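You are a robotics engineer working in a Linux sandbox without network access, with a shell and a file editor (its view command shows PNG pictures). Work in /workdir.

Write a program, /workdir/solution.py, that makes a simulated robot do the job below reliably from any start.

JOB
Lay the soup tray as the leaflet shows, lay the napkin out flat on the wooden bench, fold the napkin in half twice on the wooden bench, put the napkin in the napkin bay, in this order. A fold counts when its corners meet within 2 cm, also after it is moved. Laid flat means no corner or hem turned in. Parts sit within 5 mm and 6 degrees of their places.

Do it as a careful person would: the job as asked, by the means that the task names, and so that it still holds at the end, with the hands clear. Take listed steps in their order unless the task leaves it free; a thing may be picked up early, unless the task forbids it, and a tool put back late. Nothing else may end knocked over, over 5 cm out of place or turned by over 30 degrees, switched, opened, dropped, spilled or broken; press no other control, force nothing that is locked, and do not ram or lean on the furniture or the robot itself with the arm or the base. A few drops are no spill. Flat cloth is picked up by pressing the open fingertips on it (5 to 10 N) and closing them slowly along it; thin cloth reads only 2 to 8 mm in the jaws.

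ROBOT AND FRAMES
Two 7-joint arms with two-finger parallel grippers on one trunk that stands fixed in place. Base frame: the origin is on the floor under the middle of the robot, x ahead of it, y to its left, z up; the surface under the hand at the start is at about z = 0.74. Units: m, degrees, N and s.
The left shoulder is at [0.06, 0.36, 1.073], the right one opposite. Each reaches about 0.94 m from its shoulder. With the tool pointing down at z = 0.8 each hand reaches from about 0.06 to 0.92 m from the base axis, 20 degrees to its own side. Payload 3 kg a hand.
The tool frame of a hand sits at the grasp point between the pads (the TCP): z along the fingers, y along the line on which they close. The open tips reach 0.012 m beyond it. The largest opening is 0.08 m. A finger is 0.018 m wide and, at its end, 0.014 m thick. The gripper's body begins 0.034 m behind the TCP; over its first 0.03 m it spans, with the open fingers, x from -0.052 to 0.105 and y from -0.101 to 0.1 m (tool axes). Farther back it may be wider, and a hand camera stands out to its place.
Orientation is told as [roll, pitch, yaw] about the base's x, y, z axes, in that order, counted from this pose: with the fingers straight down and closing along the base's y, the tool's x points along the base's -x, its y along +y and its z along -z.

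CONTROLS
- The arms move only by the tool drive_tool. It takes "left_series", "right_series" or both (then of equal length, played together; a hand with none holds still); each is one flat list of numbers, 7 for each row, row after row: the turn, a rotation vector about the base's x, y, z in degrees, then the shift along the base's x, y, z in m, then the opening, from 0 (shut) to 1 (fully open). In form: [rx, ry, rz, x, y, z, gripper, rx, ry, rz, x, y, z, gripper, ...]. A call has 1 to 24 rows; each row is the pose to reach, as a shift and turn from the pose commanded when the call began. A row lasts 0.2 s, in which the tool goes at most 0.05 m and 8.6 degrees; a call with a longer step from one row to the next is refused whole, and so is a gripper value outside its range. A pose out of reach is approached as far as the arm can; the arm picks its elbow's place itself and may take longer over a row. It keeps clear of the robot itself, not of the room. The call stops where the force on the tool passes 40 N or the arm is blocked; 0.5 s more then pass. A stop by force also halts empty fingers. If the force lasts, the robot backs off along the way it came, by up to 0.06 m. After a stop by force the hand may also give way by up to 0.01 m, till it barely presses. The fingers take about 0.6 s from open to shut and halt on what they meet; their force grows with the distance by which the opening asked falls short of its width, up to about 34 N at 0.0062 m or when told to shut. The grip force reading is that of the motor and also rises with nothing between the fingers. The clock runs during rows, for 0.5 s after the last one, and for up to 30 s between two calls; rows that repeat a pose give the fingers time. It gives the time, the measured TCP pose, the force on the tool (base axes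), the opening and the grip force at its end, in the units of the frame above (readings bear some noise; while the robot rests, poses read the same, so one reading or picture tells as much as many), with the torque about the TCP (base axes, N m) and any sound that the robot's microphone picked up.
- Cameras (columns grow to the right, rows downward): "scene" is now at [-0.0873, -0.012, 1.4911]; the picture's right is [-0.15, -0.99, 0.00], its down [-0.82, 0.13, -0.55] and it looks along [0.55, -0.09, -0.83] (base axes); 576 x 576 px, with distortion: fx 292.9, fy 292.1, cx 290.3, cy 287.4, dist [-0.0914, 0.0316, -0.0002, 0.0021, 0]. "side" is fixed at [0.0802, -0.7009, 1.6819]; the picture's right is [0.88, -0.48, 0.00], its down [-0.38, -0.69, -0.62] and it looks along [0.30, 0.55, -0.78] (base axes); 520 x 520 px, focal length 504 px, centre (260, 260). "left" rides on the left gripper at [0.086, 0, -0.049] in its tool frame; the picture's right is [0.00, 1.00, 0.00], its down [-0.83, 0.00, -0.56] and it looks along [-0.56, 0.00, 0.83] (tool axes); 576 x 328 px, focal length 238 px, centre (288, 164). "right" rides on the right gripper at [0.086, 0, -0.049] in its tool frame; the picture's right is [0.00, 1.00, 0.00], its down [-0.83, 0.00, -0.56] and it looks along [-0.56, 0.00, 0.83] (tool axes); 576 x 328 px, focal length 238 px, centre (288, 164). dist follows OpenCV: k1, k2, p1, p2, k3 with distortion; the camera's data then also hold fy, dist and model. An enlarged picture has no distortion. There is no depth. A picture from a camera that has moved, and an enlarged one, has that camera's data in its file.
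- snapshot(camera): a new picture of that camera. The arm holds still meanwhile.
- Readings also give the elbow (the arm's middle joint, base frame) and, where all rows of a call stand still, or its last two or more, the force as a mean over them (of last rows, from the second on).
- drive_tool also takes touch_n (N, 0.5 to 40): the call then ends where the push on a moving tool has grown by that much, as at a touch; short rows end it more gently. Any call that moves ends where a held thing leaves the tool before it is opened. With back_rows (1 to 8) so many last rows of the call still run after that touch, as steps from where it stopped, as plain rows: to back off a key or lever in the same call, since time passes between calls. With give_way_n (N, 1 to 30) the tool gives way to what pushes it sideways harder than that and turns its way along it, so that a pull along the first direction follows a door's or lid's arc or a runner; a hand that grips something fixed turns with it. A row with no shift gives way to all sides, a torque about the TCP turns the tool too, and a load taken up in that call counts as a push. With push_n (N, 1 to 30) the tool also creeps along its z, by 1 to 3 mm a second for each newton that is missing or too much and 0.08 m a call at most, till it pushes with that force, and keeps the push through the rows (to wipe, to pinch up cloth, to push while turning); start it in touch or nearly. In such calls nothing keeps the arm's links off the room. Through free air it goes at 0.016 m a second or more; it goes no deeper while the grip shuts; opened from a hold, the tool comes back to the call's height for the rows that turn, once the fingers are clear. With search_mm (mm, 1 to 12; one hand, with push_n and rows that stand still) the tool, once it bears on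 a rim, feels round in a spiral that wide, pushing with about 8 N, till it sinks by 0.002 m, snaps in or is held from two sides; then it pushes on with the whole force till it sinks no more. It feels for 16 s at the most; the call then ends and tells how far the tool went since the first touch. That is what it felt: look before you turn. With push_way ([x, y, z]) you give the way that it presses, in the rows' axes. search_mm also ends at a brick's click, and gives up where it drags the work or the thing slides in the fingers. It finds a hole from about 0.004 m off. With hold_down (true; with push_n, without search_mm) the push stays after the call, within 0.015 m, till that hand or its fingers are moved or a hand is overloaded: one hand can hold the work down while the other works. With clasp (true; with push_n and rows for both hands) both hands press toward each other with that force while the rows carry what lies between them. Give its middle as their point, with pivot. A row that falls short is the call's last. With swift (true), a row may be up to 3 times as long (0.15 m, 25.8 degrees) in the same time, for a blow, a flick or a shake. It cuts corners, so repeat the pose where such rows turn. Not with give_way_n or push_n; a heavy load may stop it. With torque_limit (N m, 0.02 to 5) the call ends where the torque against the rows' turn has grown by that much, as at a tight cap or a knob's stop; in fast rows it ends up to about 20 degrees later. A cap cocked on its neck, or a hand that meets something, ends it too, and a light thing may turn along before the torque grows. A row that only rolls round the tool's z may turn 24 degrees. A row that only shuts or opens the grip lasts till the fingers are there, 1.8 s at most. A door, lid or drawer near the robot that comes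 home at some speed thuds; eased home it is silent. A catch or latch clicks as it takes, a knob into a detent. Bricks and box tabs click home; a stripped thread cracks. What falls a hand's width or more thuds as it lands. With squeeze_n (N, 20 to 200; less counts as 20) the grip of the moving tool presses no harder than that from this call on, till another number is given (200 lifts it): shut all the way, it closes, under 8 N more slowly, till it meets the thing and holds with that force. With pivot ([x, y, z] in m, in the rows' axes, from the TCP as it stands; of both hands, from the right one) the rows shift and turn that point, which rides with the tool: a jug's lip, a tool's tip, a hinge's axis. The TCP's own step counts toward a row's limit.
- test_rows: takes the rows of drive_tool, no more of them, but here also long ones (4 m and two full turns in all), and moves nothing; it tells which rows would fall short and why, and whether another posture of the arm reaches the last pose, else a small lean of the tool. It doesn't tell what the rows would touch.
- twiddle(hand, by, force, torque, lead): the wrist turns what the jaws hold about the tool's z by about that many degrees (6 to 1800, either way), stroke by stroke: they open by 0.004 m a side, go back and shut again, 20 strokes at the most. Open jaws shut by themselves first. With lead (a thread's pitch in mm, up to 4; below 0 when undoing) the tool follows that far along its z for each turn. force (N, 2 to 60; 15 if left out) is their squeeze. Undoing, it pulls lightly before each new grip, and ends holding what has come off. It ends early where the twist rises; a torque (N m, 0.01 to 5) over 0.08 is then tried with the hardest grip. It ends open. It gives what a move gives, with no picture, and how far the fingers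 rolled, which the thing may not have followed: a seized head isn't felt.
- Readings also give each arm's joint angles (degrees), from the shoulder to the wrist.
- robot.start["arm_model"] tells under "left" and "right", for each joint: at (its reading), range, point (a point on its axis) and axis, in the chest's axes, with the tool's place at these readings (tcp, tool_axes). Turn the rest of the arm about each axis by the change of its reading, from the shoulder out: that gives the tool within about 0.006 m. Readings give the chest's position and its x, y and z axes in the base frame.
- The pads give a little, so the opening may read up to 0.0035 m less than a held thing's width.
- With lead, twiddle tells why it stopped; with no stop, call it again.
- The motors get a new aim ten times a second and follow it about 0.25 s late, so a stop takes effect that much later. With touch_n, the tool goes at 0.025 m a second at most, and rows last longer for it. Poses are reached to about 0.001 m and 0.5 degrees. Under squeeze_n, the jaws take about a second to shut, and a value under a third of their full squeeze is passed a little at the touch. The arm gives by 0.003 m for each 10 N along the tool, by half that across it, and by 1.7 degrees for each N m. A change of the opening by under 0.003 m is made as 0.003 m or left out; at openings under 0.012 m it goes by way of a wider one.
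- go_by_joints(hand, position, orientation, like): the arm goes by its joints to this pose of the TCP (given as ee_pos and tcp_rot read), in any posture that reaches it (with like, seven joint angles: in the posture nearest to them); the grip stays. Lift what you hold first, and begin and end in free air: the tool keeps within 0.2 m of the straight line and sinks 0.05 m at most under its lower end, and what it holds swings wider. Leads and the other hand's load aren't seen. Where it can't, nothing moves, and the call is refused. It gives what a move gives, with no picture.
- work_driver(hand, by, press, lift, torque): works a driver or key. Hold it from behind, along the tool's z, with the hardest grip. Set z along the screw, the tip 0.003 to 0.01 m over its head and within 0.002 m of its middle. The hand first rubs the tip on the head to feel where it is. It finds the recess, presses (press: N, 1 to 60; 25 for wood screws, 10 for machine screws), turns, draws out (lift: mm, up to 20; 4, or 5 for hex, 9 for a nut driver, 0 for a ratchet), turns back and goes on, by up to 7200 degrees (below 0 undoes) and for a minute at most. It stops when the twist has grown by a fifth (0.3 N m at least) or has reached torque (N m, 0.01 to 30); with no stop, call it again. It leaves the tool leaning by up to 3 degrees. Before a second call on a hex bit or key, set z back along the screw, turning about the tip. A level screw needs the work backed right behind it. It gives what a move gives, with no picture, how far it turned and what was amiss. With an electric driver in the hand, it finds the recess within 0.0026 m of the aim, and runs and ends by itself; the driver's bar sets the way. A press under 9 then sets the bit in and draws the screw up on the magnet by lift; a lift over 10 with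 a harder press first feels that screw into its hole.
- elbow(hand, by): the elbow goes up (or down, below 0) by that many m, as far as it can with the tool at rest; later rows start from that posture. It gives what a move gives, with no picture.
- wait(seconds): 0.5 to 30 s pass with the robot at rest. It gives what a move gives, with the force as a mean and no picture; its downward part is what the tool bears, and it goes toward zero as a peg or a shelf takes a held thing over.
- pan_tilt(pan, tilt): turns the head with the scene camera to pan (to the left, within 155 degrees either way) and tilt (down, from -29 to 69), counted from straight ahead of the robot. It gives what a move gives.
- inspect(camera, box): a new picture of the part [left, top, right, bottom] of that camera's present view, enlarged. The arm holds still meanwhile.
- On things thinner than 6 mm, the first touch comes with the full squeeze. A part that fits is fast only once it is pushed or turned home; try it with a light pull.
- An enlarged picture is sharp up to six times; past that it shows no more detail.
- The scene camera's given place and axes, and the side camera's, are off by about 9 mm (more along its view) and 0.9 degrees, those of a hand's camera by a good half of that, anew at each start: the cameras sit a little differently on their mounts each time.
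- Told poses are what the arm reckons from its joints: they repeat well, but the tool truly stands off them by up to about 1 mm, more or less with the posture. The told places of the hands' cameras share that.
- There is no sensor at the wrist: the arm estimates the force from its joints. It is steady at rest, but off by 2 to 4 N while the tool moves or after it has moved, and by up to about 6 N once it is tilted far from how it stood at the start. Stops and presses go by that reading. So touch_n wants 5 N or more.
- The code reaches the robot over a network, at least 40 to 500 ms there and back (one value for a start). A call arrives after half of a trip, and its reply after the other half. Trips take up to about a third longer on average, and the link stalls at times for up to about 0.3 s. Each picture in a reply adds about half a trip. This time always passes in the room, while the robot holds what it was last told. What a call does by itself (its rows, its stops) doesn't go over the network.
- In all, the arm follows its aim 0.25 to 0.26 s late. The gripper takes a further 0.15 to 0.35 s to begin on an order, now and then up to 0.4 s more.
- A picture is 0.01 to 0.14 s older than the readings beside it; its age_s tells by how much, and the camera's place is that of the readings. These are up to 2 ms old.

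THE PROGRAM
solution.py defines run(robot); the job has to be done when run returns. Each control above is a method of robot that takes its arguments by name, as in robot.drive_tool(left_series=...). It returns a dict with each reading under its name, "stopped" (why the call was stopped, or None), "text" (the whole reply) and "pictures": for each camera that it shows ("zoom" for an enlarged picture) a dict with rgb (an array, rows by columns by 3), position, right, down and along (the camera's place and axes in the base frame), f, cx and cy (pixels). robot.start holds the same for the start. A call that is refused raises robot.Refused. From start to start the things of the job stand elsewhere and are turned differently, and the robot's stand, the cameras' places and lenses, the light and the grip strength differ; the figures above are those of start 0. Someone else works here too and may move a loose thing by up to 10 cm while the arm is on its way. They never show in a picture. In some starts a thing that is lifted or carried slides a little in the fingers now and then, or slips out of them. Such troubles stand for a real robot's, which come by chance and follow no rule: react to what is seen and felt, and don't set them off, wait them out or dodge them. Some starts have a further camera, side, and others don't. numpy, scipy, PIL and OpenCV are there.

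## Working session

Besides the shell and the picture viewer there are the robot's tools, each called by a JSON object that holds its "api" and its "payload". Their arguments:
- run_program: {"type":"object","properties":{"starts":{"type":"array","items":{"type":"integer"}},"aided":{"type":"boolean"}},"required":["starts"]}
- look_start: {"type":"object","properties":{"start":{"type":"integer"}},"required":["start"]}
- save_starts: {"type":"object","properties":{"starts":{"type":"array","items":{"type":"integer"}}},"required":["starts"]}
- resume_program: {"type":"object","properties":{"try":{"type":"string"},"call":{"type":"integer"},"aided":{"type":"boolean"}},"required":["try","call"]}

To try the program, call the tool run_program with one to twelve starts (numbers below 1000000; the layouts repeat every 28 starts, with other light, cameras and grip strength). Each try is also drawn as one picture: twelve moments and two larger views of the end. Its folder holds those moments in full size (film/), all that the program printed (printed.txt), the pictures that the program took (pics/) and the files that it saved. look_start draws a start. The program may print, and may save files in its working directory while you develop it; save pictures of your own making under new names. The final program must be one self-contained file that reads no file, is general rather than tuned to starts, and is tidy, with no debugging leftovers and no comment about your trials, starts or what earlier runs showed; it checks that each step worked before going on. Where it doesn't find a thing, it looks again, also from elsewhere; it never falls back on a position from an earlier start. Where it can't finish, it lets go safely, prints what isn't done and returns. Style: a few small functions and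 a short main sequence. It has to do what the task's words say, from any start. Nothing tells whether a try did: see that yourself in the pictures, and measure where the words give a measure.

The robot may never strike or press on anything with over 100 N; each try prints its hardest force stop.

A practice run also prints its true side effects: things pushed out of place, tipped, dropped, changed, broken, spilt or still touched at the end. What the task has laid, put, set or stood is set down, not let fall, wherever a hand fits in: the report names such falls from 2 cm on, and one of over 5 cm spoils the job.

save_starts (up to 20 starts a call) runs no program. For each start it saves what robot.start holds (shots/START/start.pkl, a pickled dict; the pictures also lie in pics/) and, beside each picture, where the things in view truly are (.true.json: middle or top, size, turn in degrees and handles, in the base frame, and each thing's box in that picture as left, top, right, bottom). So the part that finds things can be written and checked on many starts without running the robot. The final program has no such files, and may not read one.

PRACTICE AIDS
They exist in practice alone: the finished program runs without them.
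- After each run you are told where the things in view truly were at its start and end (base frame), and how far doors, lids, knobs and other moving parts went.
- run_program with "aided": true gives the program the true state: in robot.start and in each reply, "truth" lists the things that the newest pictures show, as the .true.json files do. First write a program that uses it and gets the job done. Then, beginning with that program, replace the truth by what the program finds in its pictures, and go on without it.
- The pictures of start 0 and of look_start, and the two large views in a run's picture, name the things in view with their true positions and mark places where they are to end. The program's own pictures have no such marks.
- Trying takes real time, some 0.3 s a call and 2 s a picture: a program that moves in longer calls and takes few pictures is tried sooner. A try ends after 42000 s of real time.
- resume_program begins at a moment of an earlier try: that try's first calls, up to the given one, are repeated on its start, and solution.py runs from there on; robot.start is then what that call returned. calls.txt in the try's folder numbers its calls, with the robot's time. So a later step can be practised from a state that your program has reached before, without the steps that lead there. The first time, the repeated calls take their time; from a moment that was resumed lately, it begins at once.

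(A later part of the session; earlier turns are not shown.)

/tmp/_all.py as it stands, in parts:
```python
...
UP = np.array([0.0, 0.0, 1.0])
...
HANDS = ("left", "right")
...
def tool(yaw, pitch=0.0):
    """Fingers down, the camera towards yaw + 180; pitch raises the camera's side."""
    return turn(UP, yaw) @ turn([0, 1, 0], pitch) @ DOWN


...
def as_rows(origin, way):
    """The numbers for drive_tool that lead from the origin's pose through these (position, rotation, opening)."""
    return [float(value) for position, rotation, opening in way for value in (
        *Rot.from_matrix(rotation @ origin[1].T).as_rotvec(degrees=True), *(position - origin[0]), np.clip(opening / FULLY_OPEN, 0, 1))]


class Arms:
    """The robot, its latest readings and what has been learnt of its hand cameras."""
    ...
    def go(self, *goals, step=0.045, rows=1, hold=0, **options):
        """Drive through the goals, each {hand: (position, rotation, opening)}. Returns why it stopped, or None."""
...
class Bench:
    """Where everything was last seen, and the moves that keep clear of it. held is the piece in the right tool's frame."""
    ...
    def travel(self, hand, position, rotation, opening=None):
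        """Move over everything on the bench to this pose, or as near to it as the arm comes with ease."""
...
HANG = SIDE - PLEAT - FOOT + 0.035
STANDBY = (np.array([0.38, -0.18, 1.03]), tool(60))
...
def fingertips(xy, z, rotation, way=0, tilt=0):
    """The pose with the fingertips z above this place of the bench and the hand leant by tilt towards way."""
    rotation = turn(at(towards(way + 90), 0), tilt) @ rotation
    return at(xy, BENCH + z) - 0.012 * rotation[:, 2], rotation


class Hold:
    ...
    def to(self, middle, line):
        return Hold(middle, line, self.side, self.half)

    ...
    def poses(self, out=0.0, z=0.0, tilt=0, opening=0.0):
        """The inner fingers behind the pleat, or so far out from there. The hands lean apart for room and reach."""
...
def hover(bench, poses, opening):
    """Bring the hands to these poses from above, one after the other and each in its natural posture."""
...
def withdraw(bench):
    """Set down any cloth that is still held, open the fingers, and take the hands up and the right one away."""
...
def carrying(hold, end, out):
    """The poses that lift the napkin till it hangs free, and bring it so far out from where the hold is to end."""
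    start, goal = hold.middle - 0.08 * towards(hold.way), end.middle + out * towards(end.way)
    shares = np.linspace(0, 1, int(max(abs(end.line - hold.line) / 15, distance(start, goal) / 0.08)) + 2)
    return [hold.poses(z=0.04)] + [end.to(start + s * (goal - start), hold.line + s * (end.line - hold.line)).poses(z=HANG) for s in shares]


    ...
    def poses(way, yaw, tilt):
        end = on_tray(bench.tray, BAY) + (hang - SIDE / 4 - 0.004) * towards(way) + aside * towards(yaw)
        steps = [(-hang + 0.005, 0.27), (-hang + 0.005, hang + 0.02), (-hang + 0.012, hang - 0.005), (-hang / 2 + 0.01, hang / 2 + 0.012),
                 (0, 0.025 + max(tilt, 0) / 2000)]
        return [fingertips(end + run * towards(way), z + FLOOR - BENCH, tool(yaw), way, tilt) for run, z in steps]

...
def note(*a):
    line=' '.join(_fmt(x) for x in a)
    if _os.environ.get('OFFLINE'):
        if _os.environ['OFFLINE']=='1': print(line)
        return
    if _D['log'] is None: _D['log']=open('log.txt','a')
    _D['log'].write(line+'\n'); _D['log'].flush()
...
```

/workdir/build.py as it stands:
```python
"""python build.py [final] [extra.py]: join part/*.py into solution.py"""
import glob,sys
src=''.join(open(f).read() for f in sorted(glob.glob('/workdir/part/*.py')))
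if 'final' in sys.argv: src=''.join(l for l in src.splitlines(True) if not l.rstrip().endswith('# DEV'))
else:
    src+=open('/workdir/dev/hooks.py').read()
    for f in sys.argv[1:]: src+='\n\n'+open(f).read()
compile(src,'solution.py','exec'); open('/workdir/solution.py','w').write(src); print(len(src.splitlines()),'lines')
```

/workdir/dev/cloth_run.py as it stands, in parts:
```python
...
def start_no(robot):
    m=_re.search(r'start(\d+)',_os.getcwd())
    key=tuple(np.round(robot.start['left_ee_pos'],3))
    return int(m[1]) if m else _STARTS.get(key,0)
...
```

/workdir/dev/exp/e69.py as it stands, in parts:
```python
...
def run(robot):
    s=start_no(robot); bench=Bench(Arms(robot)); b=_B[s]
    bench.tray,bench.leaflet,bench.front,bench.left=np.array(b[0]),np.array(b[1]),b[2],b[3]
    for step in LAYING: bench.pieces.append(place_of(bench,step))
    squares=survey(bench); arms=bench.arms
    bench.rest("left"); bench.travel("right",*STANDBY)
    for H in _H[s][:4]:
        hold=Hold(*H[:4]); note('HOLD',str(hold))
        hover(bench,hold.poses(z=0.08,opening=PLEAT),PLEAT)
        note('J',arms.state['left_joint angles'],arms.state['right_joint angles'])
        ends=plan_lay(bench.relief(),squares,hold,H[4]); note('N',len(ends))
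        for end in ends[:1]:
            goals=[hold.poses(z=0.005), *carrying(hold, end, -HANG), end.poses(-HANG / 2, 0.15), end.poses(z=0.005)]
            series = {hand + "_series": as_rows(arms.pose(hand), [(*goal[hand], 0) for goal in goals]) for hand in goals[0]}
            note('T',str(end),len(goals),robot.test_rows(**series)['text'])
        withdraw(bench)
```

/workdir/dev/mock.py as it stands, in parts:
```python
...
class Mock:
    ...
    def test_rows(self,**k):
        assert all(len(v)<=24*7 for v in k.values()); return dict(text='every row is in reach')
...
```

```bash
cd /workdir; grep -hE "^(HOLD|J|N|T) " runs/069_start*/log.txt | cut -c1-330
```

```text
HOLD ([0.4843 0.1057] 4.726 -1 0.08345)
J (16.7 23.9 5.4 123.6 1.9 39.7 -154.8) (57.6 28.5 -1.8 119 -11.3 27.8 61.2)
N 409
T ([0.5807 0.2654] 100 -1 0.08345) 12 left hand would fall short: row 5 (row 5: the arm would meet the other arm; short by 0.037 m and 11.0 degrees; another posture of the arm reaches the last pose)
HOLD ([0.4704 0.3569] 16.75 1 0.0811)
J (-1.6 18.4 3 132.9 3 36.8 -164.5) (74.4 50 -14.6 82.1 7.1 43.4 43.8)
N 464
T ([0.4861 0.3751] 20 1 0.0811) 8 left hand would fall short: row 5 (row 5: the arm would meet the other arm; short by 0.061 m and 2.0 degrees; another posture of the arm reaches the last pose)
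HOLD ([0.4506 0.3511] 16.15 1 0.1015)
J (-1.5 17.4 3.3 136.1 -0.4 29 -162.2) (72 45.8 -8.4 87.3 5.8 45.5 45.9)
N 505
T ([0.5189 0.3685] 10 1 0.1015) 8 left hand would fall short: row 4, 5 (row 4: the arm would meet the other arm; short by 0.012 m and 0.0 degrees; another posture of the arm reaches the last pose)
HOLD ([0.5167 0.1571] 33.54 -1 0.07639)
J (24 20.7 -10 129.5 18 38.6 -146.8) (44.1 31.9 9.3 114.8 -18.9 25.3 34.8)
N 217
T ([0.6206 0.2727] 100 -1 0.07639) 10 right hand would fall short: row 3 (row 3: the arm would meet the other arm; short by 0.144 m and 0.0 degrees; no clear posture reaches the last pose from here; it does with the tool turned by [5.0, -29.0, -5.0] degrees about the base axes)
HOLD ([0.491 0.1789] 14.51 -1 0.09379)
J (9.5 20.8 3.4 129.6 2 33.9 -154) (59.9 34.2 -0.6 108.4 -5.9 34 49.6)
N 130
T ([0.635 0.3108] 90 -1 0.09379) 11 left hand would fall short: row 5 (row 5: the arm would meet the other arm; short by 0.039 m and 11.0 degrees; another posture of the arm reaches the last pose)
HOLD ([0.4879 0.4111] 35.93 1 0.09481)
J (-10.7 21.6 2.2 128.4 2.4 34.2 -154.9) (63.5 58 -2.9 64.7 0.6 53.1 26.1)
N 104
T ([0.385 0.3358] 90 1 0.09481) 9 left hand would fall short: row 3 (row 3: the arm would meet the other arm; short by 0.117 m and 0.0 degrees; another posture of the arm reaches the last pose)
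HOLD ([0.5315 0.3294] 28.73 1 0.09204)
J (8.9 26.6 -7.2 119.6 9.5 39 -156.9) (58.8 48.1 -3 83.4 -0.5 43.3 28.6)
N 444
T ([0.5431 0.3073] 50 1 0.09204) 8 left hand would fall short: row 3 (row 3: the arm would meet the other arm; short by 0.159 m and 0.0 degrees; another posture of the arm reaches the last pose)
HOLD ([0.5154 0.3254] 31.19 1 0.07062)
J (-9.4 23.9 11.6 123.9 2.4 42.4 -149.4) (61.8 47.8 -6.5 85.9 -0.9 35.9 27.6)
N 414
T ([0.5431 0.3073] 50 1 0.07062) 8 left hand would fall short: row 5 (row 5: the arm would meet the other arm; short by 0.027 m and 2.0 degrees; another posture of the arm reaches the last pose)
HOLD ([0.5516 0.342] 26.2 1 0.07198)
J (-10.4 28.9 11.9 115.2 -0.7 46.7 -152.8) (61.5 54.6 -8.1 73.3 0.9 42.6 30.5)
N 416
T ([0.5431 0.3073] 50 1 0.07198) 8 left hand would fall short: row 4 (row 4: the arm would meet the other arm; short by 0.02 m and 2.0 degrees; no clear posture reaches the last pose from here; it does with the tool turned by [9.0, 11.0, -3.0] degrees about the base axes)
HOLD ([0.5094 0.3176] 30.61 1 0.0981)
J (15.8 24.7 -12.9 124.3 12.8 35.1 -156.2) (58.8 43.9 -1.7 90.4 -0.8 42.4 27.8)
N 447
T ([0.5431 0.3073] 50 1 0.0981) 8 left hand would fall short: row 3 (row 3: the arm would meet the other arm; short by 0.148 m and 0.0 degrees; another posture of the arm reaches the last pose)
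HOLD ([0.5732 0.2192] 32.43 -1 0.07853)
J (-21.1 29.3 27.3 119.4 -11.1 42.4 -134.8) (57 43 -4.1 94.1 -1.4 34 22.5)
N 76
T ([0.635 0.2877] 90 -1 0.07853) 9 every row is in reach
HOLD ([0.5574 0.208] 31.19 -1 0.05836)
J (-5.1 24.9 13 122 5.2 45.7 -145.6) (54.6 41.9 -1.5 97.7 -10.4 26.8 31.1)
N 92
T ([0.6467 0.2593] 100 -1 0.05836) 10 left hand would fall short: row 4 (row 4: the arm would meet the other arm; short by 0.035 m and 10.0 degrees; another posture of the arm reaches the last pose)
HOLD ([0.5526 0.2339] 22.57 -1 0.08486)
J (2.4 25.5 3.2 120.7 3.2 40.8 -154.3) (62.3 44.8 -6.7 90.1 0.9 39 34.6)
N 70
T ([0.61 0.3168] 90 -1 0.08486) 10 left hand would fall short: row 4 (row 4: the arm would meet the other arm; short by 0.041 m and 10.0 degrees; another posture of the arm reaches the last pose)
HOLD ([0.4974 0.3988] 34.79 1 0.09376)
J (-8.5 22.6 1.7 126.5 2.8 35.4 -154.5) (63.2 56.6 -3.6 67.4 0.8 51.4 26.3)
N 101
T ([0.41 0.3127] 90 1 0.09376) 9 left hand would fall short: row 3 (row 3: the arm would meet the other arm; short by 0.106 m and 0.0 degrees; another posture of the arm reaches the last pose)
HOLD ([0.5397 0.2024] -2.371 -1 0.1143)
J (6.8 30.4 5.1 114.3 -4.4 35.5 -167.7) (62 44.8 -4 88 3.9 47.3 58.9)
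N 71
T ([0.637 0.2858] 90 -1 0.1143) 12 left hand would fall short: row 5 (row 5: the arm would meet the other arm; short by 0.044 m and 12.0 degrees; another posture of the arm reaches the last pose)
```

```bash
cd /workdir; python - <<'EOF'
src=open('dev/exp/e69.py').read()
a=src.index('        for end in ends[:1]:'); b=src.index('        withdraw(bench)')
src=src[:a]+'''        def test(goals):
            for step in np.arange(0.03,0.3,0.005):
                path=arms.path([{h:g[h] for h in g} for g in goals],step,1)
                if len(path['left'])<=24: break
            else:
                path={h:[(*g[h],0) for g in goals] for h in HANDS}
            t=robot.test_rows(**{h+'_series':as_rows(arms.pose(h),path[h][:24]) for h in HANDS})['text']
            return '%.3f %d %s'%(step,len(path['left']),t[:130])
        for end in ends[:1]:
            note('T',str(end),test(carrying(hold,end,-HANG)))
            mid=hold.to(hold.middle,np.clip(hold.line,50,110))
            note('T2',test([hold.poses(z=0.04),hold.to(hold.middle,(hold.line+mid.line)/2).poses(z=0.06),mid.poses(z=0.1),*carrying(mid,end,-HANG)[1:]]))
'''+src[b:]+'''    if s in (3,12):
        bench.travel("right",*STANDBY)
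        for x in (0.39,0.44,0.51,0.66):
            pose=fingertips((x,0.40 if s==3 else 0.25),0.010,tool(-90))
            hover(bench,{'left':pose},0.036)
            note('P',x,arms.go({'left':(pose[0]-0.02*UP,)},step=0.001 if s==3 else 0.002,touch_n=5))
            for k in range(3):
                arms.go({'left':(arms.pose('left')[0]-0.0007*UP,)},hold=2)
            arms.go({'left':(arms.pose('left')[0]+[0.014,0,0],None,0.008)},rows=10)
            arms.go({'left':(arms.pose('left')[0]-[0.014,0,0],None,0.036)},rows=10)
            withdraw(bench)
'''
open('dev/exp/e70.py','w').write(src)
EOF
python build.py dev/cloth_run.py dev/exp/e70.py
```

```text
1942 lines
```

{"api": "run_program", "payload": {"starts": [1,3,12,23,25], "aided": true}}

```text
start 1: the program ran to its end; ended at 59 s after 30 calls; force stops 0; side effects: none; picture: runs/070_start1/film.png
truly, at the start (base frame, m): soup tray middle [0.436, -0.153, 0.751], turned -178.0 degrees; straw bowl stand middle [0.281, -0.448, 0.762], turned -131.0 degrees; clay soup bowl middle [0.294, -0.688, 0.777], turned -140.0 degrees; soup bowl lid middle [0.443, -0.563, 0.771], turned -90.0 degrees; sauce dish middle [0.644, -0.555, 0.757], turned 13.0 degrees; sauce dish middle [0.577, -0.662, 0.767], turned 66.0 degrees; sauce dish middle [0.498, -0.635, 0.767], turned -90.0 degrees; cork coaster middle [0.43, -0.409, 0.754], turned 9.0 degrees; red clay tumbler middle [0.518, -0.459, 0.786], turned -90.0 degrees; salt shaker middle [0.656, -0.468, 0.769], turned -126.0 degrees; napkin middle [0.785, 0.268, 0.756], its own corners [[0.752, 0.24, 0.741], [0.739, 0.266, 0.772], [0.724, 0.328, 0.741], [0.876, 0.213, 0.741]], 28% lying open; wooden bench top [0.63, -0.2, 0.74],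 turned -90.0 degrees; napkin bay top [0.497, -0.105, 0.746], turned -178.0 degrees; tray leaflet middle [0.78, -0.171, 0.873], turned -90.0 degrees; table ware board middle [0.44, -0.545, 0.745], turned -90.0 degrees
truly, at the end (base frame, m): soup tray middle [0.436, -0.153, 0.751], turned -178.0 degrees; straw bowl stand middle [0.281, -0.448, 0.762], turned -131.0 degrees; clay soup bowl middle [0.294, -0.688, 0.777], turned -140.0 degrees; soup bowl lid middle [0.443, -0.563, 0.771], turned -90.0 degrees; sauce dish middle [0.644, -0.555, 0.757], turned 13.0 degrees; sauce dish middle [0.577, -0.662, 0.767], turned 66.0 degrees; sauce dish middle [0.498, -0.635, 0.767], turned -90.0 degrees; cork coaster middle [0.43, -0.409, 0.754], turned 9.0 degrees; red clay tumbler middle [0.518, -0.459, 0.786], turned -90.0 degrees; salt shaker middle [0.656, -0.468, 0.769], turned -126.0 degrees; napkin middle [0.785, 0.268, 0.756], its own corners [[0.752, 0.24, 0.741], [0.739, 0.266, 0.772], [0.724, 0.328, 0.741], [0.876, 0.213, 0.741]], 28% lying open; wooden bench top [0.63, -0.2, 0.74], turned -90.0 degrees; napkin bay top [0.497, -0.105, 0.746], turned -178.0 degrees; tray leaflet middle [0.78, -0.171, 0.873], turned -90.0 degrees

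start 3: the program crashed; ended at 29 s after 16 calls; force stops 0; side effects: none; picture: runs/070_start3/film.png
truly, at the start (base frame, m): soup tray middle [0.492, -0.069, 0.751], turned -87.0 degrees; straw bowl stand middle [0.356, -0.434, 0.762], turned 20.0 degrees; clay soup bowl middle [0.339, -0.6, 0.781], turned -91.0 degrees; soup bowl lid middle [0.493, -0.513, 0.771], turned -90.0 degrees; sauce dish middle [0.715, -0.531, 0.757], turned -73.0 degrees; sauce dish middle [0.625, -0.565, 0.767], turned -90.0 degrees; sauce dish middle [0.548, -0.585, 0.767], turned -90.0 degrees; cork coaster middle [0.484, -0.409, 0.757], turned -90.0 degrees; red clay tumbler middle [0.7, -0.407, 0.776], turned 179.0 degrees; salt shaker middle [0.556, -0.427, 0.779], turned 12.0 degrees; napkin middle [0.81, 0.344, 0.754], its own corners [[0.778, 0.307, 0.741], [0.721, 0.362, 0.741], [0.821, 0.453, 0.741], [0.91, 0.265, 0.741]], 38% lying open; wooden bench top [0.68, -0.15, 0.74], turned -90.0 degrees; napkin bay top [0.442, -0.009, 0.746], turned -87.0 degrees; table ware board middle [0.49, -0.495, 0.745], turned -90.0 degrees; tray leaflet middle [0.817, -0.114, 0.873], turned -82.0 degrees
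truly, at the end (base frame, m): soup tray middle [0.492, -0.069, 0.751], turned -87.0 degrees; straw bowl stand middle [0.356, -0.434, 0.762], turned 20.0 degrees; clay soup bowl middle [0.339, -0.6, 0.781], turned -91.0 degrees; soup bowl lid middle [0.493, -0.513, 0.771], turned -90.0 degrees; sauce dish middle [0.715, -0.531, 0.757], turned -73.0 degrees; sauce dish middle [0.625, -0.565, 0.767], turned -90.0 degrees; sauce dish middle [0.548, -0.585, 0.767], turned -90.0 degrees; cork coaster middle [0.484, -0.409, 0.757], turned -90.0 degrees; red clay tumbler middle [0.7, -0.407, 0.776], turned 179.0 degrees; salt shaker middle [0.556, -0.427, 0.779], turned 12.0 degrees; napkin middle [0.81, 0.344, 0.754], its own corners [[0.778, 0.307, 0.741], [0.721, 0.362, 0.741], [0.821, 0.453, 0.741], [0.91, 0.265, 0.741]], 38% lying open; wooden bench top [0.68, -0.15, 0.74], turned -90.0 degrees; napkin bay top [0.442, -0.009, 0.746], turned -87.0 degrees; tray leaflet middle [0.817, -0.114, 0.873], turned -82.0 degrees; table ware board middle [0.49, -0.495, 0.745], turned -90.0 degrees
Traceback (most recent call last):
  File "solution.py", line 1931, in run
    withdraw(bench)
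    ~~~~~~~~^^^^^^^
  File "solution.py", line 1407, in withdraw
    bench.travel("right", *STANDBY)
    ~~~~~~~~~~~~^^^^^^^^^^^^^^^^^^^
  File "solution.py", line 811, in travel
    raise Unfinished(f"the {hand} arm cannot get to {np.round(position, 2)}")
<run_path>.Unfinished: the right arm cannot get to [ 0.38 -0.18  1.03]

start 12: the program ran to its end; ended at 90 s after 51 calls; force stops 2, the hardest at 41 N; side effects: none; picture: runs/070_start12/film.png
truly, at the start (base frame, m): soup tray middle [0.433, -0.073, 0.751], turned 5.0 degrees; straw bowl stand middle [0.305, -0.374, 0.762], turned 52.0 degrees; clay soup bowl middle [0.305, -0.55, 0.781], turned 17.0 degrees; soup bowl lid middle [0.443, -0.463, 0.771], turned -90.0 degrees; sauce dish middle [0.602, -0.441, 0.767], turned 36.0 degrees; sauce dish middle [0.547, -0.539, 0.767], turned 5.0 degrees; sauce dish middle [0.464, -0.589, 0.757], turned 120.0 degrees; cork coaster middle [0.425, -0.344, 0.757], turned 43.0 degrees; red clay tumbler middle [0.518, -0.359, 0.786], turned -90.0 degrees; salt shaker middle [0.646, -0.365, 0.756], turned 85.0 degrees; napkin middle [0.852, 0.368, 0.756], its own corners [[0.838, 0.331, 0.741], [0.773, 0.366, 0.748], [0.772, 0.421, 0.743], [0.939, 0.353, 0.741]], 27% lying open; wooden bench top [0.63, -0.1, 0.74], turned -90.0 degrees; napkin bay top [0.375, -0.125, 0.746], turned 5.0 degrees; tray leaflet middle [0.768, -0.049, 0.873], turned -81.0 degrees; table ware board middle [0.44, -0.445, 0.745], turned -90.0 degrees
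truly, at the end (base frame, m): soup tray middle [0.433, -0.073, 0.751], turned 5.0 degrees; straw bowl stand middle [0.305, -0.374, 0.762], turned 52.0 degrees; clay soup bowl middle [0.305, -0.55, 0.781], turned 17.0 degrees; soup bowl lid middle [0.443, -0.463, 0.771], turned -90.0 degrees; sauce dish middle [0.602, -0.441, 0.767], turned 36.0 degrees; sauce dish middle [0.547, -0.539, 0.767], turned 5.0 degrees; sauce dish middle [0.464, -0.589, 0.757], turned 120.0 degrees; cork coaster middle [0.425, -0.344, 0.757], turned 43.0 degrees; red clay tumbler middle [0.518, -0.359, 0.786], turned -90.0 degrees; salt shaker middle [0.646, -0.365, 0.756], turned 85.0 degrees; napkin middle [0.852, 0.368, 0.756], its own corners [[0.838, 0.331, 0.741], [0.773, 0.366, 0.748], [0.772, 0.421, 0.743], [0.939, 0.353, 0.741]], 27% lying open; wooden bench top [0.63, -0.1, 0.74], turned -90.0 degrees; napkin bay top [0.375, -0.125, 0.746], turned 5.0 degrees; tray leaflet middle [0.768, -0.049, 0.873], turned -81.0 degrees; table ware board middle [0.44, -0.445, 0.745], turned -90.0 degrees

start 23: the program ran to its end; ended at 70 s after 34 calls; force stops 0; side effects: none; picture: runs/070_start23/film.png
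truly, at the start (base frame, m): soup tray middle [0.482, -0.157, 0.751], turned 105.0 degrees; straw bowl stand middle [0.378, -0.429, 0.762], turned -90.0 degrees; clay soup bowl middle [0.337, -0.583, 0.781], turned 19.0 degrees; soup bowl lid middle [0.493, -0.513, 0.771], turned -90.0 degrees; sauce dish middle [0.703, -0.463, 0.757], turned 74.0 degrees; sauce dish middle [0.61, -0.639, 0.757], turned 112.0 degrees; sauce dish middle [0.515, -0.63, 0.762], turned -37.0 degrees; cork coaster middle [0.484, -0.409, 0.757], turned -90.0 degrees; red clay tumbler middle [0.698, -0.551, 0.776], turned 100.0 degrees; salt shaker middle [0.633, -0.405, 0.779], turned -90.0 degrees; napkin middle [0.831, 0.359, 0.756], its own corners [[0.792, 0.322, 0.741], [0.745, 0.39, 0.748], [0.867, 0.434, 0.746], [0.898, 0.257, 0.741]], 36% lying open; wooden bench top [0.68, -0.15, 0.74], turned -90.0 degrees; napkin bay top [0.543, -0.205, 0.746], turned 105.0 degrees; tray leaflet middle [0.835, -0.19, 0.873], turned -102.0 degrees; table ware board middle [0.49, -0.495, 0.745], turned -90.0 degrees
truly, at the end (base frame, m): soup tray middle [0.482, -0.157, 0.751], turned 105.0 degrees; straw bowl stand middle [0.378, -0.429, 0.762], turned -90.0 degrees; clay soup bowl middle [0.337, -0.583, 0.781], turned 19.0 degrees; soup bowl lid middle [0.493, -0.513, 0.771], turned -90.0 degrees; sauce dish middle [0.703, -0.463, 0.757], turned 74.0 degrees; sauce dish middle [0.61, -0.639, 0.757], turned 112.0 degrees; sauce dish middle [0.515, -0.63, 0.762], turned -37.0 degrees; cork coaster middle [0.484, -0.409, 0.757], turned -90.0 degrees; red clay tumbler middle [0.698, -0.551, 0.776], turned 100.0 degrees; salt shaker middle [0.633, -0.405, 0.779], turned -90.0 degrees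; napkin middle [0.831, 0.359, 0.756], its own corners [[0.792, 0.322, 0.741], [0.745, 0.39, 0.748], [0.867, 0.434, 0.746], [0.898, 0.257, 0.741]], 36% lying open; wooden bench top [0.68, -0.15, 0.74], turned -90.0 degrees; napkin bay top [0.543, -0.205, 0.746], turned 105.0 degrees; table ware board middle [0.49, -0.495, 0.745], turned -90.0 degrees

start 25: the program ran to its end; ended at 61 s after 34 calls; force stops 0; side effects: none; picture: runs/070_start25/film.png
truly, at the start (base frame, m): soup tray middle [0.504, -0.088, 0.751], turned 95.0 degrees; straw bowl stand middle [0.378, -0.387, 0.762], turned -87.0 degrees; clay soup bowl middle [0.353, -0.53, 0.781], turned 116.0 degrees; soup bowl lid middle [0.492, -0.51, 0.771], turned -92.0 degrees; sauce dish middle [0.637, -0.489, 0.767], turned 69.0 degrees; sauce dish middle [0.622, -0.566, 0.767], turned -92.0 degrees; sauce dish middle [0.545, -0.583, 0.767], turned -92.0 degrees; cork coaster middle [0.486, -0.406, 0.757], turned -92.0 degrees; red clay tumbler middle [0.593, -0.38, 0.786], turned -164.0 degrees; salt shaker middle [0.716, -0.45, 0.769], turned -102.0 degrees; napkin middle [0.826, 0.347, 0.756], its own corners [[0.795, 0.313, 0.741], [0.743, 0.365, 0.751], [0.843, 0.463, 0.741], [0.904, 0.255, 0.741]], 35% lying open; wooden bench top [0.68, -0.15, 0.74], turned -90.0 degrees; napkin bay top [0.556, -0.146, 0.746], turned 95.0 degrees; table ware board middle [0.49, -0.492, 0.745], turned -92.0 degrees; tray leaflet middle [0.835, -0.103, 0.873], turned -82.0 degrees
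truly, at the end (base frame, m): soup tray middle [0.504, -0.088, 0.751], turned 95.0 degrees; straw bowl stand middle [0.378, -0.387, 0.762], turned -87.0 degrees; clay soup bowl middle [0.353, -0.53, 0.781], turned 116.0 degrees; soup bowl lid middle [0.492, -0.51, 0.771], turned -92.0 degrees; sauce dish middle [0.637, -0.489, 0.767], turned 69.0 degrees; sauce dish middle [0.622, -0.566, 0.767], turned -92.0 degrees; sauce dish middle [0.545, -0.583, 0.767], turned -92.0 degrees; cork coaster middle [0.486, -0.406, 0.757], turned -92.0 degrees; red clay tumbler middle [0.593, -0.38, 0.786], turned -164.0 degrees; salt shaker middle [0.716, -0.45, 0.769], turned -102.0 degrees; napkin middle [0.826, 0.347, 0.756], its own corners [[0.795, 0.313, 0.741], [0.743, 0.365, 0.751], [0.843, 0.463, 0.741], [0.904, 0.255, 0.741]], 35% lying open; wooden bench top [0.68, -0.15, 0.74], turned -90.0 degrees; napkin bay top [0.556, -0.146, 0.746], turned 95.0 degrees; table ware board middle [0.49, -0.492, 0.745], turned -92.0 degrees
```

```bash
cd /workdir; grep -hE "^(HOLD|T|T2) " runs/070_start*/log.txt | cut -c1-190; for s in 3 12; do grep -h -B1 -A5 "^P " runs/070_start$s/log.txt | sed -e 's/the commanded pose is now the measured one//' | grep -v "^P\|^--" | cut -c1-230; done
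```

```text
HOLD ([0.4843 0.1057] 4.726 -1 0.08345)
T ([0.5807 0.2654] 100 -1 0.08345) 0.045 23 left hand would fall short: row 9, 10 (row 9: the arm would meet the other arm; short by 0.009 m and 3.0 degrees; another posture 
T2 0.035 24 left hand would fall short: row 7 (row 7: the arm would meet the other arm; short by 0.01 m and 4.0 degrees; another posture of th
HOLD ([0.4704 0.3569] 16.75 1 0.0811)
T ([0.4861 0.3751] 20 1 0.0811) 0.030 20 left hand would fall short: row 14, 15 (row 14: the arm would meet the other arm; short by 0.005 m and 0.0 degrees; another postur
T2 0.030 24 left hand would fall short: row 16 (row 16: the arm would meet the other arm; short by 0.018 m and 2.0 degrees; another posture of
HOLD ([0.4506 0.3511] 16.15 1 0.1015)
T ([0.5189 0.3685] 10 1 0.1015) 0.030 20 left hand would fall short: row 14, 15 (row 14: the arm would meet the other arm; short by 0.01 m and 0.0 degrees; another posture
T2 0.035 23 left hand would fall short: row 16 (row 16: the arm would meet the other arm; short by 0.023 m and 3.0 degrees; another posture of
HOLD ([0.5167 0.1571] 33.54 -1 0.07639)
T ([0.6206 0.2727] 100 -1 0.07639) 0.030 22 left hand would fall short: row 12 (row 12: the arm would meet the other arm; short by 0.013 m and 4.0 degrees; another posture of
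T2 0.030 22 left hand would fall short: row 7 (row 7: the arm would meet the other arm; short by 0.02 m and 0.0 degrees; another posture of th
HOLD ([0.5315 0.3294] 28.73 1 0.09204)
T ([0.5431 0.3073] 50 1 0.09204) 0.030 20 left hand would fall short: row 13 (row 13: the arm would meet the other arm; short by 0.007 m and 1.0 degrees; another posture of
T2 0.030 22 left hand would fall short: row 14 (row 14: the arm would meet the other arm; short by 0.02 m and 0.0 degrees; another posture of 
HOLD ([0.5154 0.3254] 31.19 1 0.07062)
T ([0.5431 0.3073] 50 1 0.07062) 0.030 20 left hand would fall short: row 16 (row 16: the arm would meet the other arm; short by 0.014 m and 1.0 degrees; another posture of
T2 0.030 22 left hand would fall short: row 14 (row 14: the arm would meet the other arm; short by 0.015 m and 0.0 degrees; another posture of
HOLD ([0.5516 0.342] 26.2 1 0.07198)
T ([0.5431 0.3073] 50 1 0.07198) 0.030 20 left hand would fall short: row 13 (row 13: the arm would meet the other arm; short by 0.009 m and 1.0 degrees; another posture of
T2 0.030 22 left hand would fall short: row 14 (row 14: the arm would meet the other arm; short by 0.011 m and 0.0 degrees; another posture of
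HOLD ([0.5094 0.3176] 30.61 1 0.0981)
T ([0.5431 0.3073] 50 1 0.0981) 0.030 23 left hand would fall short: row 15 (row 15: the arm would meet the other arm; short by 0.01 m and 1.0 degrees; another posture of 
T2 0.030 22 left hand would fall short: row 15 (row 15: the arm would meet the other arm; short by 0.018 m and 0.0 degrees; another posture of
HOLD ([0.5732 0.2192] 32.43 -1 0.07853)
T ([0.635 0.2877] 90 -1 0.07853) 0.030 23 every row is in reach
T2 0.030 22 every row is in reach
HOLD ([0.5574 0.208] 31.19 -1 0.05836)
T ([0.6467 0.2593] 100 -1 0.05836) 0.030 21 left hand would fall short: row 13 (row 13: the arm would meet the other arm; short by 0.014 m and 4.0 degrees; another posture of
T2 0.030 21 every row is in reach
HOLD ([0.5526 0.2339] 22.57 -1 0.08486)
T ([0.61 0.3168] 90 -1 0.08486) 0.035 21 left hand would fall short: row 11, 12 (row 11: the arm would meet the other arm; short by 0.009 m and 2.0 degrees; another postur
T2 0.030 22 every row is in reach
HOLD ([0.4974 0.3988] 34.79 1 0.09376)
T ([0.41 0.3127] 90 1 0.09376) 0.030 24 left hand would fall short: row 14 (row 14: the arm would meet the other arm; short by 0.007 m and 3.0 degrees; another posture of
T2 0.030 22 right hand would fall short: row 6, 7, 8, 9, 10, 11, 12, 13, 14 (row 6: the arm would meet the other arm; short by 0.023 m and 0.0
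HOLD ([0.5397 0.2024] -2.371 -1 0.1143)
T ([0.637 0.2858] 90 -1 0.1143) 0.040 24 left hand would fall short: row 11 (row 11: the arm would meet the other arm; short by 0.009 m and 2.0 degrees; another posture of
T2 0.035 23 left hand would fall short: row 9 (row 9: the arm would meet the other arm; short by 0.01 m and 4.0 degrees; another posture of th
  go t=30.3 r=48 stopped in row 7 (left hand): the force on the tool changed by as much as was asked; the commanded pose now lies on the row's line, as far along as the tool got {'touch_n': 5} (l [0.3904 0.2504 0.7522] [0 0.2 -90.
  go t=31.5 r=51   (l [0.3905 0.2503 0.7522] [0 0.1 -90.1] err 0.7 [-0.7 0.2 3.9] 0.0364 0)
  go t=32.7 r=54   (l [0.3905 0.2503 0.7522] [0 0.1 -90.1] err 0.7 [-0.6 -0.1 3.7] 0.0364 0.3)
  go t=33.9 r=56   (l [0.3905 0.2503 0.7522] [0 0.1 -90.1] err 0.7 [-1 0.4 7.3] 0.0364 0.2)
  go t=35.4 r=59 stopped in row 5 (left hand): the force on the tool passed its limit at 41 N (the readings are from after the stop);   (l [0.3934 0.2501 0.7521] [0 0 -89.7] err 11.1 [-1.4 -0.5 0.4] 0.0252 0.1)
  go t=38.0 r=63   (l [0.3799 0.2503 0.7523] [0 0 -90] err 0.6 [-1.4 -0.4 -0.8] 0.0364 0)
  go t=46.1 r=75 stopped in row 7 (left hand): the force on the tool changed by as much as was asked; the commanded pose now lies on the row's line, as far along as the tool got {'touch_n': 5} (l [0.44 0.2503 0.7523] [0.1 0.1 -90]
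  go t=47.3 r=77   (l [0.44 0.2502 0.7523] [0 0 -90] err 0.7 [-1.1 -0.7 3.3] 0.0364 0.8)
  go t=48.5 r=78   (l [0.44 0.2502 0.7523] [0 0 -90] err 0.7 [-1.2 -0.7 3.3] 0.0364 0.2)
  go t=49.7 r=80   (l [0.4405 0.2503 0.7523] [0 0 -90] err 0.9 [-0.7 -0.9 4.8] 0.036 0.1)
  go t=53.4 r=85   (l [0.4544 0.2502 0.7521] [0 0 -90] err 0.2 [-3.6 1.1 6.4] 0.0079 0.3)
  go t=56.0 r=89   (l [0.4418 0.2504 0.7521] [0 0 -89.9] err 1.4 [0.8 -0.4 8.2] 0.0367 0.5)
  go t=63.0 r=99 stopped in row 8 (left hand): the force on the tool changed by as much as was asked; the commanded pose now lies on the row's line, as far along as the tool got {'touch_n': 5} (l [0.5104 0.2502 0.7522] [0 0 -89.9]
  go t=64.2 r=100   (l [0.5098 0.2502 0.7521] [0 0 -89.9] err 0.8 [-0.6 -1.5 2.4] 0.0364 0.2)
  go t=65.4 r=102   (l [0.5098 0.2502 0.7521] [0 0 -89.9] err 0.7 [-0.4 -1.3 2] 0.0364 0.3)
  go t=66.6 r=104   (l [0.5098 0.2502 0.7521] [0 0 -89.9] err 0.7 [-1.7 -0.7 4.9] 0.0364 0.3)
  go t=68.1 r=107 stopped in row 5 (left hand): the force on the tool passed its limit at 40 N (the readings are from after the stop);   (l [0.5141 0.2503 0.7522] [-0.1 0 -89.9] err 9.7 [-0.9 -0.4 0.8] 0.0245 0.1)
  go t=71.3 r=111   (l [0.5001 0.25 0.7523] [0 0 -89.9] err 0.3 [-1.7 -0.2 0] 0.0364 0.1)
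  go t=78.9 r=122 stopped in row 8 (left hand): the force on the tool changed by as much as was asked; the commanded pose now lies on the row's line, as far along as the tool got {'touch_n': 5} (l [0.6594 0.2498 0.7523] [0 0 -89.9
  go t=80.1 r=124   (l [0.6595 0.2498 0.7523] [0 0 -89.9] err 0.7 [-1.2 0.2 3] 0.0364 0.4)
  go t=81.3 r=127   (l [0.6595 0.2498 0.7523] [0 0 -89.9] err 0.7 [-1.1 0.1 2.9] 0.0364 0.7)
  go t=82.5 r=129   (l [0.6595 0.2498 0.7523] [0 0 -89.9] err 0.7 [-2.5 0.5 5] 0.0364 0)
  go t=85.6 r=135   (l [0.6736 0.2499 0.7521] [0 0 -90] err 0.2 [-1 -0.9 3.1] 0.0079 0)
  go t=88.2 r=139   (l [0.6614 0.2503 0.7523] [0.2 0 -89.9] err 1.9 [3.1 0 3.3] 0.0356 0.1)
```

```bash
cd /workdir; tail -12 runs/070_start3/log.txt | cut -c1-260; cat > dev/exp/e71.py <<'EOF'
def run(robot):
    s=start_no(robot); bench=Bench(Arms(robot)); arms=bench.arms
    mode={1:'A',3:'B',12:'C',21:'D',23:'E',25:'F'}[s]
    def st(tag,r):
        q=arms.state; t=str(r or '')
        note('S',mode,tag,'STOP'+t.split('limit at')[1][:5] if 'limit at' in t else '-',np.array(q['left_contact_force']),q['left_ee_pos'][2],np.array(q['left_joint angles'][:4]))
    for y in (0.28,0.42):
      for x in (0.36,0.40,0.44,0.48):
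        for sg in (1,-1):
            lean=-20 if mode=='E' else 0
            pose=fingertips((x,y),0.012,tool(-90,lean))
            if sg>0: hover(bench,{'left':pose},0.036)
            else: arms.go({'left':(*pose,0.036)},rows=2,hold=1)
            if mode=='D' and sg>0:
                arms.go({'left':(pose[0]+0.04*UP,)}); arms.state.update(robot.elbow(hand='left',by=-0.06)); arms.go({'left':pose},hold=1)
            note('P',mode,x,y,sg)
            if mode in 'CF':
                st('touch',arms.go({'left':(pose[0]-0.02*UP,)},step=0.002,touch_n=5))
                if mode=='C': st('load',arms.go({'left':(arms.pose('left')[0]-0.0025*UP,)},hold=2))
                else: st('p',arms.go({'left':()},rows=4,push_n=7))
            else:
                st('p1',arms.go({'left':()},rows=5,push_n=7)); st('p2',arms.go({'left':()},rows=3,push_n=7))
            if mode in 'AC': st('close',arms.go({'left':(None,None,0.008)},rows=10))
            else: st('close',arms.go({'left':(arms.pose('left')[0]+[0.014*sg,0,0],None,0.008)},rows=10,push_n=7))
            arms.go({'left':(arms.pose('left')[0]+0.015*UP,)})
EOF
python build.py dev/cloth_run.py dev/exp/e71.py
```

```text
  go t=21.7 r=31   (l [0.6559 0.236 0.8316] [0.1 -0.1 177.6] err 0.7 [0.2 -0.7 -0.2] 0.0364 0.1) (r [0.4276 0.2451 0.8319] [-0.1 0.1 -2.3] err 0.5 [-0.4 0.9 0.6] 0.0357 0)
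J (7.6 30.5 4.2 114.2 -3.5 35.5 -168.3) (62 45 -4 87.7 3.9 47.5 58.8)
ends ((([0.637 0.2858] 90 -1 0.1143) 1.239))
N 71
T ([0.637 0.2858] 90 -1 0.1143) 0.040 24 left hand would fall short: row 11 (row 11: the arm would meet the other arm; short by 0.009 m and 2.0 degrees; another posture of
T2 0.035 23 left hand would fall short: row 9 (row 9: the arm would meet the other arm; short by 0.01 m and 4.0 degrees; another posture of th
  go t=23.2 r=35   (r [0.426 0.2341 0.8373] [0 0 -0.7] err 459.1 [0.1 0.5 0] 0.0357 0)
  go t=24.0 r=36   (r [0.4261 0.2341 0.837] [-0.1 0.1 -0.8] err 123 [0.1 0.6 -0.2] 0.0357 0.1)
repose refused right [0.38 -0.18 1.03]
  go t=25.0 r=39   (r [0.4261 0.2341 0.8371] [-0.1 0.1 -0.8] err 459.1 [0 0.5 -0.1] 0.0357 0)
  go t=25.9 r=40   (r [0.4261 0.2341 0.8371] [-0.1 0.1 -0.8] err 122.9 [0.1 0.6 -0.1] 0.0357 0)
repose right [0.38 -0.18 1.03] (29 -29.6 0.3 154.4 0.3 54.9 -31.2)
1929 lines
```

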